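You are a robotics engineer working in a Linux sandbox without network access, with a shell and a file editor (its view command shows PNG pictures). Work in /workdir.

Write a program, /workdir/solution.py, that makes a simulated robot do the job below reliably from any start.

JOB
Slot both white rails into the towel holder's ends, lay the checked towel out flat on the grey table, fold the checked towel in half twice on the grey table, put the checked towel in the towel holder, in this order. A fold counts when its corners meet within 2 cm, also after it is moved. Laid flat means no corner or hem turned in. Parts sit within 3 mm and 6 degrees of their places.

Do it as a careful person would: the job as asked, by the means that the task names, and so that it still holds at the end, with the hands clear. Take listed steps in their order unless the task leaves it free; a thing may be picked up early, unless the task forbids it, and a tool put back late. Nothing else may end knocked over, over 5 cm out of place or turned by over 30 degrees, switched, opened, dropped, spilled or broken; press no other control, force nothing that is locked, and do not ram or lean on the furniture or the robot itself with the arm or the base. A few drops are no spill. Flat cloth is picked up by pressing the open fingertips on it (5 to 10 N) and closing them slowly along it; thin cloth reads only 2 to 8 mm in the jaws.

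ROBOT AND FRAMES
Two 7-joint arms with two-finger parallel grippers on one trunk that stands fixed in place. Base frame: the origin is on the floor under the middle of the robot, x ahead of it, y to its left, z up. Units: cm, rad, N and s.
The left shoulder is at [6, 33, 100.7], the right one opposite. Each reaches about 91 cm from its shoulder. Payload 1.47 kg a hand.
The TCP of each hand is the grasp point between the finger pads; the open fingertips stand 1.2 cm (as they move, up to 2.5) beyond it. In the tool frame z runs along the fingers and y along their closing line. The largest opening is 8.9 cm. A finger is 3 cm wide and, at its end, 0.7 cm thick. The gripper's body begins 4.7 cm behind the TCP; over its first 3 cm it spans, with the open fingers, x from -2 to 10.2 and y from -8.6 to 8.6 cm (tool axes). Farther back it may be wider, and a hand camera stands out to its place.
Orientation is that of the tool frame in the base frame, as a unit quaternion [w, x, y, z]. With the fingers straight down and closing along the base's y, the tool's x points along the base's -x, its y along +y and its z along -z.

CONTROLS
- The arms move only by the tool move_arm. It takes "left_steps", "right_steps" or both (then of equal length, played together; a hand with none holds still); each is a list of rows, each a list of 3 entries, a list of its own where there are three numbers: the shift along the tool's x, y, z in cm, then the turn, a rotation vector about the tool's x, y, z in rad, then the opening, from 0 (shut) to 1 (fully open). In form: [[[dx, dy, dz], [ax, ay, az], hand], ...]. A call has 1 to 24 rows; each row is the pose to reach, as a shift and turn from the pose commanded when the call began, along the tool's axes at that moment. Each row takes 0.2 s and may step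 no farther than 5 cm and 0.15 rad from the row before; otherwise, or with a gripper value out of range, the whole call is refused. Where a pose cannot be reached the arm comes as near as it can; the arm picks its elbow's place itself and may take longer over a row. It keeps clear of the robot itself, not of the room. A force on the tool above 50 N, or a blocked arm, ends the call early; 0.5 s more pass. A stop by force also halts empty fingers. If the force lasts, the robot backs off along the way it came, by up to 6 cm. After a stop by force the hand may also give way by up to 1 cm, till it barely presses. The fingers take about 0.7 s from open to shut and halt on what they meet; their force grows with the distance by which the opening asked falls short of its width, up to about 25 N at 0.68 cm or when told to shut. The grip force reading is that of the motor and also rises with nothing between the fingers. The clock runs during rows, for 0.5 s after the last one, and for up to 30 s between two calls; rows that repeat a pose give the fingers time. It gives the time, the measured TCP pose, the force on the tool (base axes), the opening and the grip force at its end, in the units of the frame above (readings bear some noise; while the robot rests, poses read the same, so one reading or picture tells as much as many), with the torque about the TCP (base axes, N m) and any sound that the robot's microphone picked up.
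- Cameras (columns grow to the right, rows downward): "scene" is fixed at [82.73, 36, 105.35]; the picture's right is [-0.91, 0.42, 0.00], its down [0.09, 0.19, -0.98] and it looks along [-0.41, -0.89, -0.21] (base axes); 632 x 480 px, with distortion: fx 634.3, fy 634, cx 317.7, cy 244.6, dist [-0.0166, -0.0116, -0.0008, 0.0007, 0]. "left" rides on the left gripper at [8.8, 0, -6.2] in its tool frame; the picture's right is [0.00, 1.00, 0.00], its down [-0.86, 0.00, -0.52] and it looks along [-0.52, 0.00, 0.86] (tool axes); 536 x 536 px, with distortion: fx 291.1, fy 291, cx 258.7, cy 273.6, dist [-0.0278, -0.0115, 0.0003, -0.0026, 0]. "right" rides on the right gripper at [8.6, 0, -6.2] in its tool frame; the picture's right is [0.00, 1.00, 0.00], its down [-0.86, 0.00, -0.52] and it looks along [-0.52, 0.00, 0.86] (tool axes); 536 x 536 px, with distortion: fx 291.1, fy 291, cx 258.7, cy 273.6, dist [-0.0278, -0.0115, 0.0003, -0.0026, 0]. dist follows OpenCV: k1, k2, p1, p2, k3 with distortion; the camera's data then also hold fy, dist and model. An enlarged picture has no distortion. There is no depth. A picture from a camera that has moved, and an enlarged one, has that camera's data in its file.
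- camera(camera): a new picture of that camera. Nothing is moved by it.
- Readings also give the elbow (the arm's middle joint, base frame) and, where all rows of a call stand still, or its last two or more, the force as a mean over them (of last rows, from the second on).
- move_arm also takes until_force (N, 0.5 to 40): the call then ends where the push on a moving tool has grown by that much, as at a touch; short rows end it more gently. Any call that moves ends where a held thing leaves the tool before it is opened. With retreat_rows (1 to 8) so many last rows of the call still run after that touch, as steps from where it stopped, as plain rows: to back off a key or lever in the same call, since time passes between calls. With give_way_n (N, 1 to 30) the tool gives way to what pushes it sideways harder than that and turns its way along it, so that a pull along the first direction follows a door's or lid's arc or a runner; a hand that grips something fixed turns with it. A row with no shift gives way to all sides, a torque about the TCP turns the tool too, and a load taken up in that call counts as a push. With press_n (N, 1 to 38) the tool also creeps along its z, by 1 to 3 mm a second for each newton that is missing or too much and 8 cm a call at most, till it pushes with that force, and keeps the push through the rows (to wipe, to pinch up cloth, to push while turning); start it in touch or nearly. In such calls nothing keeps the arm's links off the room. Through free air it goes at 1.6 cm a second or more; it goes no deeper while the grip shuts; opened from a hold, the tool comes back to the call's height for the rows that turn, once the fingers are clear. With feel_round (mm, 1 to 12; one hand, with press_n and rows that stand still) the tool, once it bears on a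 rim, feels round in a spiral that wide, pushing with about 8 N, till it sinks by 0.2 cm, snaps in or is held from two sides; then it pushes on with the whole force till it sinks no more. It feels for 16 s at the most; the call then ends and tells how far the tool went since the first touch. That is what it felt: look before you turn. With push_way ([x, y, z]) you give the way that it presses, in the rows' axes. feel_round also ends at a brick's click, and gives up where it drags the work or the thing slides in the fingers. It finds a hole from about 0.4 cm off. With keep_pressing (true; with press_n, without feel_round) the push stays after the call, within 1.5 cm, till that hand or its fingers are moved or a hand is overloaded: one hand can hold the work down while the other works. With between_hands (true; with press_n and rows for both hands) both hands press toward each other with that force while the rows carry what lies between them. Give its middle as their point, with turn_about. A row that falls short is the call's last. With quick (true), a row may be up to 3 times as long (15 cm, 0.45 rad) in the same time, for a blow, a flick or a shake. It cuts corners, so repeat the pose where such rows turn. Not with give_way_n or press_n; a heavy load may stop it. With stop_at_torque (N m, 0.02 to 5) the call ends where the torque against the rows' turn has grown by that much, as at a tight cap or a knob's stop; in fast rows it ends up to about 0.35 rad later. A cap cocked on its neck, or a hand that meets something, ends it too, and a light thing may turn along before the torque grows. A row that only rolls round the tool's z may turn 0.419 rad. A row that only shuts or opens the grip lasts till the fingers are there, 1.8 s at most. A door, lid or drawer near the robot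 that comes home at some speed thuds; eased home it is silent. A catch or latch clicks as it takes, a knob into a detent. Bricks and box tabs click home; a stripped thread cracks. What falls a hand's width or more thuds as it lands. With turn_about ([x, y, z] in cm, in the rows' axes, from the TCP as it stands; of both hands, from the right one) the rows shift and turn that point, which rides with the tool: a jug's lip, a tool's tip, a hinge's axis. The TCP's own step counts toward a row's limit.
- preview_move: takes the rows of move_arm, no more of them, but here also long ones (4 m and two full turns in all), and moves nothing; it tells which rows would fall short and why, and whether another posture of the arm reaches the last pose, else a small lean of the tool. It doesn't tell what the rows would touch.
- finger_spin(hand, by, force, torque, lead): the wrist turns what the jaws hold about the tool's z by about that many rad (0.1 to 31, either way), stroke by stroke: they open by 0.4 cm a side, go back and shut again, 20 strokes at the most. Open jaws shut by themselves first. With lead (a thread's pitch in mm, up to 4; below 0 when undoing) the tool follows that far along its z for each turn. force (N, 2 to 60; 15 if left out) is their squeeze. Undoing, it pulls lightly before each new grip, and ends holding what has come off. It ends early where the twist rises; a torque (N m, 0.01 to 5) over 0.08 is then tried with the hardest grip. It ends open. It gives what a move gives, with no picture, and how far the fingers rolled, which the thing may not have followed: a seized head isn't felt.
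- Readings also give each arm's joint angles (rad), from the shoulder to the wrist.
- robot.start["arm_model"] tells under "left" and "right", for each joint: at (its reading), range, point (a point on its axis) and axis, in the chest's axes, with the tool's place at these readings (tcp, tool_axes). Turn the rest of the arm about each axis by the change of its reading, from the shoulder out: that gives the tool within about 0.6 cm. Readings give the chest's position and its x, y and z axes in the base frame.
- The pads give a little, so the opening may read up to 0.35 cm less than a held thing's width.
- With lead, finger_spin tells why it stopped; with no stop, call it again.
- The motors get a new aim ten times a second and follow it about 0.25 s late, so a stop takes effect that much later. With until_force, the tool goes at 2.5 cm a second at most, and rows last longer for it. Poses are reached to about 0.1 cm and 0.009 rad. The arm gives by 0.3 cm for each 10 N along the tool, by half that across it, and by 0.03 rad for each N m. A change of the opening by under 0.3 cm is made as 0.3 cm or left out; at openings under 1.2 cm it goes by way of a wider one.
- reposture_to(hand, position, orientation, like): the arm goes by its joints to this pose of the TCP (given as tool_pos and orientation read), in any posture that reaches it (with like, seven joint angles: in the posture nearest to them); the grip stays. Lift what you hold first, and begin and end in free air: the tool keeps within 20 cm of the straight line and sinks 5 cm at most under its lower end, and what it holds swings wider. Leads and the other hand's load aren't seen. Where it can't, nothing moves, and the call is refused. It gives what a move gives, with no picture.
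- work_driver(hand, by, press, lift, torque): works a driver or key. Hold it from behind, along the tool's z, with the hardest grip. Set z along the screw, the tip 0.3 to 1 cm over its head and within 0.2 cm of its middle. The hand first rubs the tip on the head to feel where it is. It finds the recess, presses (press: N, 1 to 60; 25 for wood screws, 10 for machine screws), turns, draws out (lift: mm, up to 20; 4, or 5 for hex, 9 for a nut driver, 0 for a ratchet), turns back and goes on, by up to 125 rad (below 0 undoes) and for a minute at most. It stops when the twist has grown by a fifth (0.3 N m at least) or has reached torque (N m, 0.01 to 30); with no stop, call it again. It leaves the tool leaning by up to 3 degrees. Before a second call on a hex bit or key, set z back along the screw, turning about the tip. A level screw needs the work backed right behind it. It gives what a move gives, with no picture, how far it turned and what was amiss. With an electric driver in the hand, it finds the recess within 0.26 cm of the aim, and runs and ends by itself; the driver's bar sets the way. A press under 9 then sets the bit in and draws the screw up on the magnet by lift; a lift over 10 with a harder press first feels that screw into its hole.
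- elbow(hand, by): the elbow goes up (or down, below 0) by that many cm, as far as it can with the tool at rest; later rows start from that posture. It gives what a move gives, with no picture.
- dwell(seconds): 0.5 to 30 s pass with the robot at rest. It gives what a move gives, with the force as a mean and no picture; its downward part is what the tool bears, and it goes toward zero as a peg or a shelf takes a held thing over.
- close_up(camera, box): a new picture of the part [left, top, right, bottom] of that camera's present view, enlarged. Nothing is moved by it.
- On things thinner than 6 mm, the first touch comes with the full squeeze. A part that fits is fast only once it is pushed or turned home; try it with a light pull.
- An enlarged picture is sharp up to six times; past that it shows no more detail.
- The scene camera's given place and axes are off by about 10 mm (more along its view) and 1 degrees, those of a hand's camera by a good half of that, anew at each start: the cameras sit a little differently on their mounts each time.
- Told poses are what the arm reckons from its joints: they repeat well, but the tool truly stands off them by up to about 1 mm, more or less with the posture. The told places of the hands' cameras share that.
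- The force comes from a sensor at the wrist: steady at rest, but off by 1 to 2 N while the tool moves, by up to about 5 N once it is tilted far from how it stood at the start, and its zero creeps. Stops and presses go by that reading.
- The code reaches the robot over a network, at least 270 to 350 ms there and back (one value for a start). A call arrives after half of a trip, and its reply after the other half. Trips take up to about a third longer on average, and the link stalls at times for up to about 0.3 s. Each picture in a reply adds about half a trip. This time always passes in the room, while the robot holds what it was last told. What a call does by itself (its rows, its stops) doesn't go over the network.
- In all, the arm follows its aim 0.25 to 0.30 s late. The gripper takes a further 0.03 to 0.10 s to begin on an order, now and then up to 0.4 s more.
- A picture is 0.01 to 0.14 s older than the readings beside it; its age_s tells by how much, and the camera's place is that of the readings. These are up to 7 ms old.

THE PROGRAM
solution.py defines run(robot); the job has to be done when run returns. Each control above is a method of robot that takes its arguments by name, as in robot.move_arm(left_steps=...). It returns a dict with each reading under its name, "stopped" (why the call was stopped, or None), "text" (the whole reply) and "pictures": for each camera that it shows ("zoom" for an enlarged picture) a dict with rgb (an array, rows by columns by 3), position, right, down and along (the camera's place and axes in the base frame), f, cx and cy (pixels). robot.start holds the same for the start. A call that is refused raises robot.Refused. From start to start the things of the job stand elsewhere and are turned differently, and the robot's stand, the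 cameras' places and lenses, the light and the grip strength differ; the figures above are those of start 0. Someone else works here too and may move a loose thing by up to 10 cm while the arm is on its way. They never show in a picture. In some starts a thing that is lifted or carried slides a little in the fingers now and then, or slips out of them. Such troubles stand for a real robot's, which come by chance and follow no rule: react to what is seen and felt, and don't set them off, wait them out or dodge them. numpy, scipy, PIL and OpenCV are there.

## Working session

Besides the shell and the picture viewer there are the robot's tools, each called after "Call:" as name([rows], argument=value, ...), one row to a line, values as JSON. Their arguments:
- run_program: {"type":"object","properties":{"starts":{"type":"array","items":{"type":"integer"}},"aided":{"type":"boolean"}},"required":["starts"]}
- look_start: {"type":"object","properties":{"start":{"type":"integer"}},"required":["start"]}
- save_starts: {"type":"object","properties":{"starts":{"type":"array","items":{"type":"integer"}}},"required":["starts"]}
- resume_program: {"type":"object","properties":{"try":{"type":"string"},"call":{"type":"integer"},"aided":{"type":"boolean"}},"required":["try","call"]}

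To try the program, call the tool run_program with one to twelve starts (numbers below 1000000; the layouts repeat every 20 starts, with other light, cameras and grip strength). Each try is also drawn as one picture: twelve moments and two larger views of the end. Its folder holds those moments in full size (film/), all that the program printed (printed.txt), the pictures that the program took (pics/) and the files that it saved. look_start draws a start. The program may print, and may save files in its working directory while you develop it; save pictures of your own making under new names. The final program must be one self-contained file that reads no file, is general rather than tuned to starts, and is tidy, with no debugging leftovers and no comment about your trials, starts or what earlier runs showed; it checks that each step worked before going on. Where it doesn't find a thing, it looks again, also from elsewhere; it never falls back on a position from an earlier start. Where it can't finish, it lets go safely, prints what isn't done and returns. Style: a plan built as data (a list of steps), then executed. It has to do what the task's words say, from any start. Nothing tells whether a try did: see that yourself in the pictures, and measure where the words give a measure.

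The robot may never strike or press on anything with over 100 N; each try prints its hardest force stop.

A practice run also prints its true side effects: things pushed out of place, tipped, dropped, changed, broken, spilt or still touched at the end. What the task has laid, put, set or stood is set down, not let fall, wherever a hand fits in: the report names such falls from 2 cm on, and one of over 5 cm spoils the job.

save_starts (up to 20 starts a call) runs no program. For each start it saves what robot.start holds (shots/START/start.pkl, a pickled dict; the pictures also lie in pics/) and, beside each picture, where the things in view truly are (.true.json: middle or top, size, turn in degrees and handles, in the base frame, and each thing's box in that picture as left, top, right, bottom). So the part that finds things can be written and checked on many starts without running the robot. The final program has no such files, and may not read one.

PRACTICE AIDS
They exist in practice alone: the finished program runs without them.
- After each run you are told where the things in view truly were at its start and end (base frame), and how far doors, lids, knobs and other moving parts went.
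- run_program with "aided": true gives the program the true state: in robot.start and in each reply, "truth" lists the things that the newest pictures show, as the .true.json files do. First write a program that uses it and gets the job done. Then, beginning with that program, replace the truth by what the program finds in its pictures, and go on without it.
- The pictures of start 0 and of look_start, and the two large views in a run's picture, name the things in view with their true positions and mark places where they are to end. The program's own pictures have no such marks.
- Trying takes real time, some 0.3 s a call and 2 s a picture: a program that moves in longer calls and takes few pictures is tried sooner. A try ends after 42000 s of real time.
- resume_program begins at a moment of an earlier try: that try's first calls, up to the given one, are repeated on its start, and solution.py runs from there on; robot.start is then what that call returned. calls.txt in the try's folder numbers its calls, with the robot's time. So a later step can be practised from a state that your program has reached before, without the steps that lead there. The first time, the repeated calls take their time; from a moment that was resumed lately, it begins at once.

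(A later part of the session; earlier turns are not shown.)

```bash
cd /workdir; wc -l src/* dev/*.py | tail -60
```

```text
    26 dev/h14.py
    30 dev/h15.py
    36 dev/h16.py
    47 dev/h17.py
    45 dev/h18.py
    42 dev/h19.py
    22 dev/h2.py
    44 dev/h20.py
    48 dev/h21.py
    49 dev/h22.py
    19 dev/h3.py
    32 dev/h4.py
    33 dev/h5.py
    35 dev/h6.py
    52 dev/h7.py
    13 dev/h8.py
    14 dev/h9.py
    28 dev/k1.py
    19 dev/k2.py
    22 dev/kit.py
    24 dev/lay.py
    45 dev/log.py
    36 dev/maps.py
    27 dev/mkstate.py
    83 dev/mock.py
    15 dev/mont.py
    14 dev/r1.py
    10 dev/s1.py
    11 dev/sc.py
     3 dev/short.py
    13 dev/states.py
    15 dev/t1.py
    11 dev/t10.py
    21 dev/t11.py
    13 dev/t12.py
    10 dev/t13.py
    21 dev/t2.py
    25 dev/t20.py
    14 dev/t21.py
    42 dev/t22.py
    10 dev/t23.py
    15 dev/t24.py
    16 dev/t25.py
    15 dev/t26.py
    13 dev/t27.py
    29 dev/t3.py
    24 dev/t4.py
    27 dev/t5.py
    11 dev/t6.py
    16 dev/t7.py
     9 dev/t8.py
     6 dev/t9.py
    12 dev/tools.py
    12 dev/u1.py
     5 dev/u2.py
    17 dev/undef.py
     1 dev/var.py
     4 dev/which.py
    17 dev/zs.py
  4162 total
```

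```bash
cd /workdir; cat src/00_head.py src/10_arms.py src/20_view.py
```

```text
"""Slot two rails into a towel holder, spread a towel, fold it twice and lay it in the holder.

Lengths are in cm, angles in rad, forces in N; places are in the robot's base frame.
"""
import collections
import contextlib
import itertools
import math
from dataclasses import dataclass, replace
from functools import partial
from typing import Callable

import cv2
import numpy as np
from scipy import ndimage, optimize
from scipy.spatial.transform import Rotation

PI = math.pi
HANDS = ("left", "right")
TABLE_Z = 74.0


class Trouble(Exception):
    """A step did not go as planned."""


class Slipped(Trouble):
    """A hand has lost what it held."""


class Missed(Trouble):
    """The jaws have shut without what they were to take."""


class OutOfReach(Trouble):
    """An arm has stopped short of its pose."""


def unit(v):
    v = np.asarray(v, float)
    return v / np.linalg.norm(v)


def heading(angle):
    return np.array([math.cos(angle), math.sin(angle)])


def angle_of(v):
    return math.atan2(v[1], v[0])


def left_of(v):
    return np.array([-v[1], v[0]])


def at_height(xy, z):
    xy = np.asarray(xy, float)[..., :2]
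    return np.concatenate([xy, np.full(xy.shape[:-1] + (1,), float(z))], axis=-1)


def nearest_turn(angle, near, period=PI):
    """The angle, give or take whole periods, that lies closest to near."""
    return angle + period * round((near - angle) / period)


def excess(value, least, most):
    """How far a value lies outside a range."""
    return abs(value - np.clip(value, least, most))


def rectangle(centre, angle, length, width):
    along = heading(angle)
    signs = np.array([[1, 1], [-1, 1], [-1, -1], [1, -1]]) / 2
    return np.asarray(centre)[:2] + signs[:, :1] * length * along + signs[:, 1:] * width * left_of(along)


# ---------------------------------------------------------------- arms

SHOULDER = {"left": np.array([6.0, 33.0, 100.7]), "right": np.array([6.0, -33.0, 100.7])}
WRIST_BACK, WRIST_ASIDE, WRIST_RANGE = 24.68, 7.6, 63.8
FULL_GAP, FINGER_WIDTH, FINGER_THICKNESS = 8.89, 3.0, 0.7
ROWS_PER_CALL = 24
ROW_TURN = 0.135


def orientation(yaw, lean=(0.0, 0.0)):
    """Tool axes with the fingers down, turned by yaw and then leant toward the given (x, y).

    At yaw 0 the jaws close along y and the camera is on the robot's side.
    """
    tip = Rotation.from_rotvec([lean[1], -lean[0], 0.0])
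    return (tip * Rotation.from_euler("z", yaw)).as_matrix() @ np.diag([-1.0, 1.0, -1.0])


def outward(hand, pos):
    return unit(np.asarray(pos)[:2] - SHOULDER[hand][:2])


def easy_yaw(hand, pos):
    """The yaw in the middle of the wrist's range."""
    return angle_of(outward(hand, pos)) + PI


def closing_yaw(hand, pos, line):
    """The easier of the two yaws that close the jaws along this line."""
    return nearest_turn(angle_of(line) - PI / 2, easy_yaw(hand, pos))


def stretch(hand, pos, axes):
    """How far the wrist is from the shoulder in this pose."""
    span = np.asarray(pos) - WRIST_BACK * axes[:, 2] - SHOULDER[hand]
    along = span @ axes[:, 2]
    return math.hypot(along, math.sqrt(max(span @ span - along**2, 0.0)) - WRIST_ASIDE)


def lean_to_reach(hand, pos, lean=(0.0, 0.0), way=None, limit=WRIST_RANGE):
    """The given lean, with as little added along way (default: outward) as brings pos into reach."""
    out = outward(hand, pos)
    way = out if way is None else unit(way) * math.copysign(1.0, np.dot(way, out))
    lean = np.asarray(lean, float)
    amounts = np.arange(0.0, 1.8, 0.01)
    spans = []
    for amount in amounts:
        spans.append(stretch(hand, pos, orientation(0.0, lean + amount * way)))
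        if spans[-1] <= limit:
            break
    return lean + amounts[int(np.argmin(spans))] * way


def tip_length(gap):
    """How far the fingertips stand beyond the TCP at this opening."""
    return 2.5 - 0.0155 * gap**2


@dataclass
class Aim:
    """Where a hand is to go. A yaw or gap of None stays as it is."""
    pos: np.ndarray
    yaw: float = None
    gap: float = None
    lean: tuple = (0.0, 0.0)

    @classmethod
    def of(cls, pos, axes):
        fingers = axes[:, 2]
        sideways = np.linalg.norm(fingers[:2])
        lean = fingers[:2] * math.atan2(sideways, -fingers[2]) / max(sideways, 1e-9)
        turn = orientation(0.0, lean).T @ axes
        return cls(pos, -math.atan2(turn[1, 0], turn[0, 0]), None, lean)


def fingertips_at(hand, point, yaw, gap=None, lean=(0.0, 0.0)):
    """The pose that has the fingertips over this point, with their lowest edge at its height.

    Near the table the hand leans for reach across its closing line, so that both fingers stay level.
    """
    pos, length = np.asarray(point, float) + [0, 0, 2.5], tip_length(gap or 0.0)
    half_size = np.array([FINGER_WIDTH / 2, (gap or 0.0) / 2 + FINGER_THICKNESS])
    low = point[2] < TABLE_Z + 10 and abs(heading(yaw) @ outward(hand, pos)) > 0.5
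    for _ in range(3):
        full_lean = lean_to_reach(hand, pos, lean, heading(yaw) if low else None)
        axes = orientation(yaw, full_lean)
        pos = point - length * axes[:, 2] + [0, 0, half_size @ abs(axes[2, :2])]
    return Aim(pos, yaw, gap, full_lean)


PARKED = {"left": Aim(np.array([28.0, 38.0, 108.0]), PI, FULL_GAP),
          "right": Aim(np.array([21.0, -66.0, 108.0]), PI, FULL_GAP)}


class Arms:
    """Moves the hands along straight legs and keeps their latest readings."""

    def __init__(self, robot):
        self.robot = robot
        self.readings = dict(robot.start)
        self.gap = {hand: self.width(hand) for hand in HANDS}
        self.holding = set()

    def call(self, control, **arguments):
        try:
            reply = getattr(self.robot, control)(**arguments)
        except self.robot.Refused as refusal:
            raise Trouble(f"{control} was refused: {refusal}") from refusal
        if control != "preview_move":
            self.readings.update(reply)
        return reply

    def pos(self, hand):
        return np.array(self.readings[hand + "_tool_pos"], float)

    def axes(self, hand):
        w, x, y, z = self.readings[hand + "_orientation"]
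        return Rotation.from_quat([x, y, z, w]).as_matrix()

    def width(self, hand):
        return self.readings[hand + "_gripper_width"]

    def force(self, hand):
        return np.array(self.readings[hand + "_wrist_force"], float)

    def here(self, hand):
        """The present pose as an Aim."""
        aim = Aim.of(self.pos(hand), self.axes(hand))
        roll = self.readings[hand + "_joint angles"][6] * (1 if hand == "left" else -1)
        return replace(aim, yaw=nearest_turn(aim.yaw, easy_yaw(hand, aim.pos) + roll, 2 * PI), gap=self.gap[hand])

    def _frames(self, legs, step):
        """Poses, one for each row, that lead through the legs; a leg maps hands to Aims."""
        last = {hand: self.here(hand) for leg in legs for hand in leg}
        frames = []
        for leg in legs:
            goal = dict(last)
            for hand, aim in leg.items():
                pos = np.asarray(aim.pos, float)
                yaw = last[hand].yaw if aim.yaw is None else aim.yaw
                goal[hand] = Aim(pos, nearest_turn(yaw, easy_yaw(hand, pos), 2 * PI),
                                 last[hand].gap if aim.gap is None else aim.gap, lean_to_reach(hand, pos, aim.lean))
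            count = max(max(np.linalg.norm(goal[hand].pos - last[hand].pos) / step,
                            math.hypot(goal[hand].yaw - last[hand].yaw,
                                       np.linalg.norm(goal[hand].lean - last[hand].lean)) / ROW_TURN, 1)
                        for hand in goal)
            while True:
                part = [{hand: self._between(hand, last[hand], goal[hand], share) for hand in goal}
                        for share in np.linspace(0, 1, math.ceil(count) + 1)]
                turns = [Rotation.from_matrix(a[hand][1].T @ b[hand][1]).magnitude()
                         for a, b in zip(part, part[1:]) for hand in goal]
                if max(turns) <= ROW_TURN or count > 150:
                    break
                count *= 1.15
            frames += part[1:]
            last = goal
        return frames

    @staticmethod
    def _between(hand, start, end, share):
        pos = start.pos + share * (end.pos - start.pos)
        lean = lean_to_reach(hand, pos, start.lean + share * (end.lean - start.lean), limit=WRIST_RANGE + 0.7)
        return pos, orientation(start.yaw + share * (end.yaw - start.yaw), lean), end.gap

    def _rows(self, frames):
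        rows = {}
        for hand in frames[0]:
            pos, axes = self.pos(hand), self.axes(hand)
            rows[hand + "_steps"] = [
                [(axes.T @ (p - pos)).tolist(), Rotation.from_matrix(axes.T @ r).as_rotvec().tolist(),
                 float(np.clip(gap / FULL_GAP, 0, 1))] for p, r, gap in (frame[hand] for frame in frames)]
        return rows

    def play(self, frames, **options):
        """Runs the frames. True if they all ran, False if a touch that was asked for ended them."""
        while frames:
            part, frames = frames[:ROWS_PER_CALL], frames[ROWS_PER_CALL:]
            reply = self.call("move_arm", **self._rows(part), **options)
            self.gap.update({hand: frame[2] for hand, frame in part[-1].items()})
            stopped = reply["stopped"]
            if stopped and "left the tool" in stopped:
                if any(f"{hand} hand" in stopped for hand in self.holding):
                    raise Slipped(stopped)
                away = [sum(np.linalg.norm(f[hand][0] - self.pos(hand)) +
                            10 * np.linalg.norm(f[hand][1] - self.axes(hand)) for hand in f) for f in part]
                frames = part[int(np.argmin(away)):] + frames
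            elif stopped and "until_force" in options and "limit" not in stopped:
                return False
            elif stopped:
                raise Trouble(stopped)
            elif "out of reach" in reply["text"]:
                if any(np.linalg.norm(f[0] - self.pos(hand)) > 1.0 for hand, f in part[-1].items()):
                    raise OutOfReach(next(line for line in reply["text"].splitlines() if "out of reach" in line))
        return True

    def go(self, *legs, step=4.5, rest=0, **options):
        """Moves through the legs, at most step a row, then rests for so many rows."""
        frames = self._frames(legs, step)
        return self.play(frames + frames[-1:] * rest, **options)

    def step_through(self, legs, **options):
        """Moves through the legs with one row for each."""
        self.play([{hand: (aim.pos, orientation(aim.yaw, aim.lean), aim.gap) for hand, aim in leg.items()} for leg in legs], **options)

    def can_go(self, *legs):
        frames = self._frames(legs, 4.5)
        keep = np.unique(np.linspace(0, len(frames) - 1, ROWS_PER_CALL).round().astype(int))
        return "every row is in reach" in self.call("preview_move", **self._rows([frames[i] for i in keep]))

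    def shifted(self, hand, shift, gap=None):
        here = self.here(hand)
        return replace(here, pos=here.pos + shift, gap=gap)

    def fingertips(self, hand):
        return self.pos(hand) + tip_length(self.width(hand)) * self.axes(hand)[:, 2]


# ---------------------------------------------------------------- pictures

LENS = np.array([8.6, 0.0, -6.4])
CLEAR_TILT = 0.27
CLEAR_WAY = np.array([-math.sin(CLEAR_TILT), 0.0, math.cos(CLEAR_TILT)])


def tone(colours):
    red, green, blue = np.moveaxis(np.log(colours + 4.0), -1, 0)
    return np.stack([red - green, green - blue, green], axis=-1)


class View:
    """A picture of a hand camera. mount (a turn and a shift in the camera's axes) corrects its stated place."""

    def __init__(self, picture, mount, hand_open=True):
        self.hand_open = hand_open
        self.rgb = np.asarray(picture["rgb"])
        self.mount = mount
        self.stated_place = np.array(picture["position"], float)
        self.stated_axes = np.array([picture["right"], picture["down"], picture["along"]], float).T
        self.focal = np.array([picture["f"], picture.get("fy", picture["f"])], float)
        self.middle = np.array([picture["cx"], picture["cy"]], float)
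        self.dist = np.array(picture.get("dist", np.zeros(5)), float)
        tones = tone(self.rgb[:int(self.middle[1]):4, ::4].astype(np.float32)).reshape(-1, 3)
        pale = tones[(tones[:, 0] < 0.13) & (abs(tones[:, 1] - 0.1) < 0.17) & (tones[:, 2] > 4.4)]
        self.table_tone = np.median(pale if len(pale) else tones, axis=0)

    def pose(self, mount=None):
        mount = self.mount if mount is None else mount
        return (self.stated_place + self.stated_axes @ mount[3:],
                self.stated_axes @ Rotation.from_rotvec(mount[:3]).as_matrix())

    def project(self, points, mount=None):
        place, axes = self.pose(mount)
        local = (points - place) @ axes
        x, y = np.moveaxis(np.clip(local[..., :2] / np.maximum(local[..., 2:], 1e-3), -1.3, 1.3), -1, 0)
        k1, k2, p1, p2, k3 = self.dist
        r2 = x * x + y * y
        scale = 1 + r2 * (k1 + r2 * (k2 + r2 * k3))
        bent = np.stack([x * scale + 2 * p1 * x * y + p2 * (r2 + 2 * x * x),
                         y * scale + p1 * (r2 + 2 * y * y) + 2 * p2 * x * y], axis=-1)
        return bent * self.focal + self.middle

    def clear(self, pixels):
        """Which pixels lie inside the picture and beside the hand."""
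        height, width = self.rgb.shape[:2]
        x, y = np.moveaxis((pixels - self.middle) / self.focal, -1, 0)
        inside = (pixels > 2).all(-1) & (pixels[..., 0] < width - 3) & (pixels[..., 1] < height - 3)
        beside = abs(x) < 0.27 if self.hand_open else (abs(x) < 0.14) | (abs(x) > 0.42)
        return inside & ((y < 0.13) | (beside & (y < 0.62)))

    def colours(self, pixels):
        pixels = pixels.astype(np.float32)
        return cv2.remap(self.rgb.astype(np.float32), pixels[..., 0], pixels[..., 1], cv2.INTER_LINEAR,
                         borderMode=cv2.BORDER_REPLICATE)

    def tones(self, points):
        """Redness, yellowness and lightness against the table at a grid of points, and which are in view."""
        pixels = self.project(points)
        return tone(self.colours(pixels)) - self.table_tone, self.clear(pixels)


class Eye:
    """The right hand's camera."""

    def __init__(self, arms):
        self.arms = arms
        self.mount = np.zeros(6)

    def snap(self):
        picture = self.arms.call("camera", camera="right")["pictures"]["right"]
        return View(picture, self.mount, self.arms.width("right") > 8)

    @staticmethod
    def aim_at(target, distance, yaw):
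        """A pose that has the target amid the clear part of the picture, as steeply as the arm can."""
        for slant in np.arange(0.0, 1.0, 0.05):
            lean = -CLEAR_TILT * heading(yaw) + slant * outward("right", target)
            axes = orientation(yaw, lean)
            pos = np.asarray(target) - axes @ (distance * CLEAR_WAY + LENS)
            if stretch("right", pos, axes) <= WRIST_RANGE:
                break
        return Aim(pos, yaw, FULL_GAP, lean)

    def look(self, target, distance, yaw=PI / 2):
        """A picture of the target, from as near to the chosen pose as the arm comes."""
        with contextlib.suppress(OutOfReach):
            self.arms.go({"right": self.aim_at(at_height(target, TABLE_Z), distance, yaw)}, rest=1)
        return self.snap()


class Chart:
    """A square grid over the table, for pictures redrawn as if from straight above. Rows run along x."""

    def __init__(self, centre, half, cell):
        self.cell = cell
        self.origin = np.asarray(centre, float)[:2] - half
        self.size = int(2 * half / cell) + 1
        self.points = self.origin + cell * np.moveaxis(np.indices((self.size, self.size)), 0, -1)

    def draw(self, view, z=TABLE_Z):
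        return view.tones(at_height(self.points, z))

    def place(self, pixels):
        """Table coordinates of OpenCV points."""
        return self.origin + self.cell * np.asarray(pixels, float)[..., ::-1]

    def pixel(self, points):
        return ((np.asarray(points, float)[..., :2] - self.origin) / self.cell)[..., ::-1]

    def disc(self, radius):
        size = 2 * max(1, round(radius / self.cell)) + 1
        return cv2.getStructuringElement(cv2.MORPH_ELLIPSE, (size, size))

    def tidy(self, mask, close, clean):
        """The mask with gaps up to one radius closed and specks up to the other removed."""
        mask = cv2.morphologyEx(mask.astype(np.uint8), cv2.MORPH_CLOSE, self.disc(close))
        return cv2.morphologyEx(mask, cv2.MORPH_OPEN, self.disc(clean)) > 0

    def grown(self, mask, radius):
        return cv2.dilate(mask.astype(np.uint8), self.disc(radius)) > 0

    def patches(self, mask, least_area):
        """The connected parts of a mask, largest first."""
        labels, count = ndimage.label(mask)
        areas = np.bincount(labels.ravel(), minlength=count + 1)[1:] * self.cell**2
        return [labels == k + 1 for k in np.argsort(-areas) if areas[k] >= least_area]

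    def box_round(self, mask):
        """Centre, direction of the long side, length and width of the least rectangle round a mask."""
        corners = cv2.boxPoints(cv2.minAreaRect(self.points[mask].astype(np.float32))).astype(float)
        short, long = sorted([corners[1] - corners[0], corners[2] - corners[1]], key=np.linalg.norm)
        return corners.mean(0), angle_of(long), np.linalg.norm(long), np.linalg.norm(short)

    def fill(self, polygon):
        mask = np.zeros((self.size, self.size), np.uint8)
        cv2.fillPoly(mask, [np.int32(np.round(self.pixel(polygon) * 16))], 1, shift=4)
        return mask > 0
```

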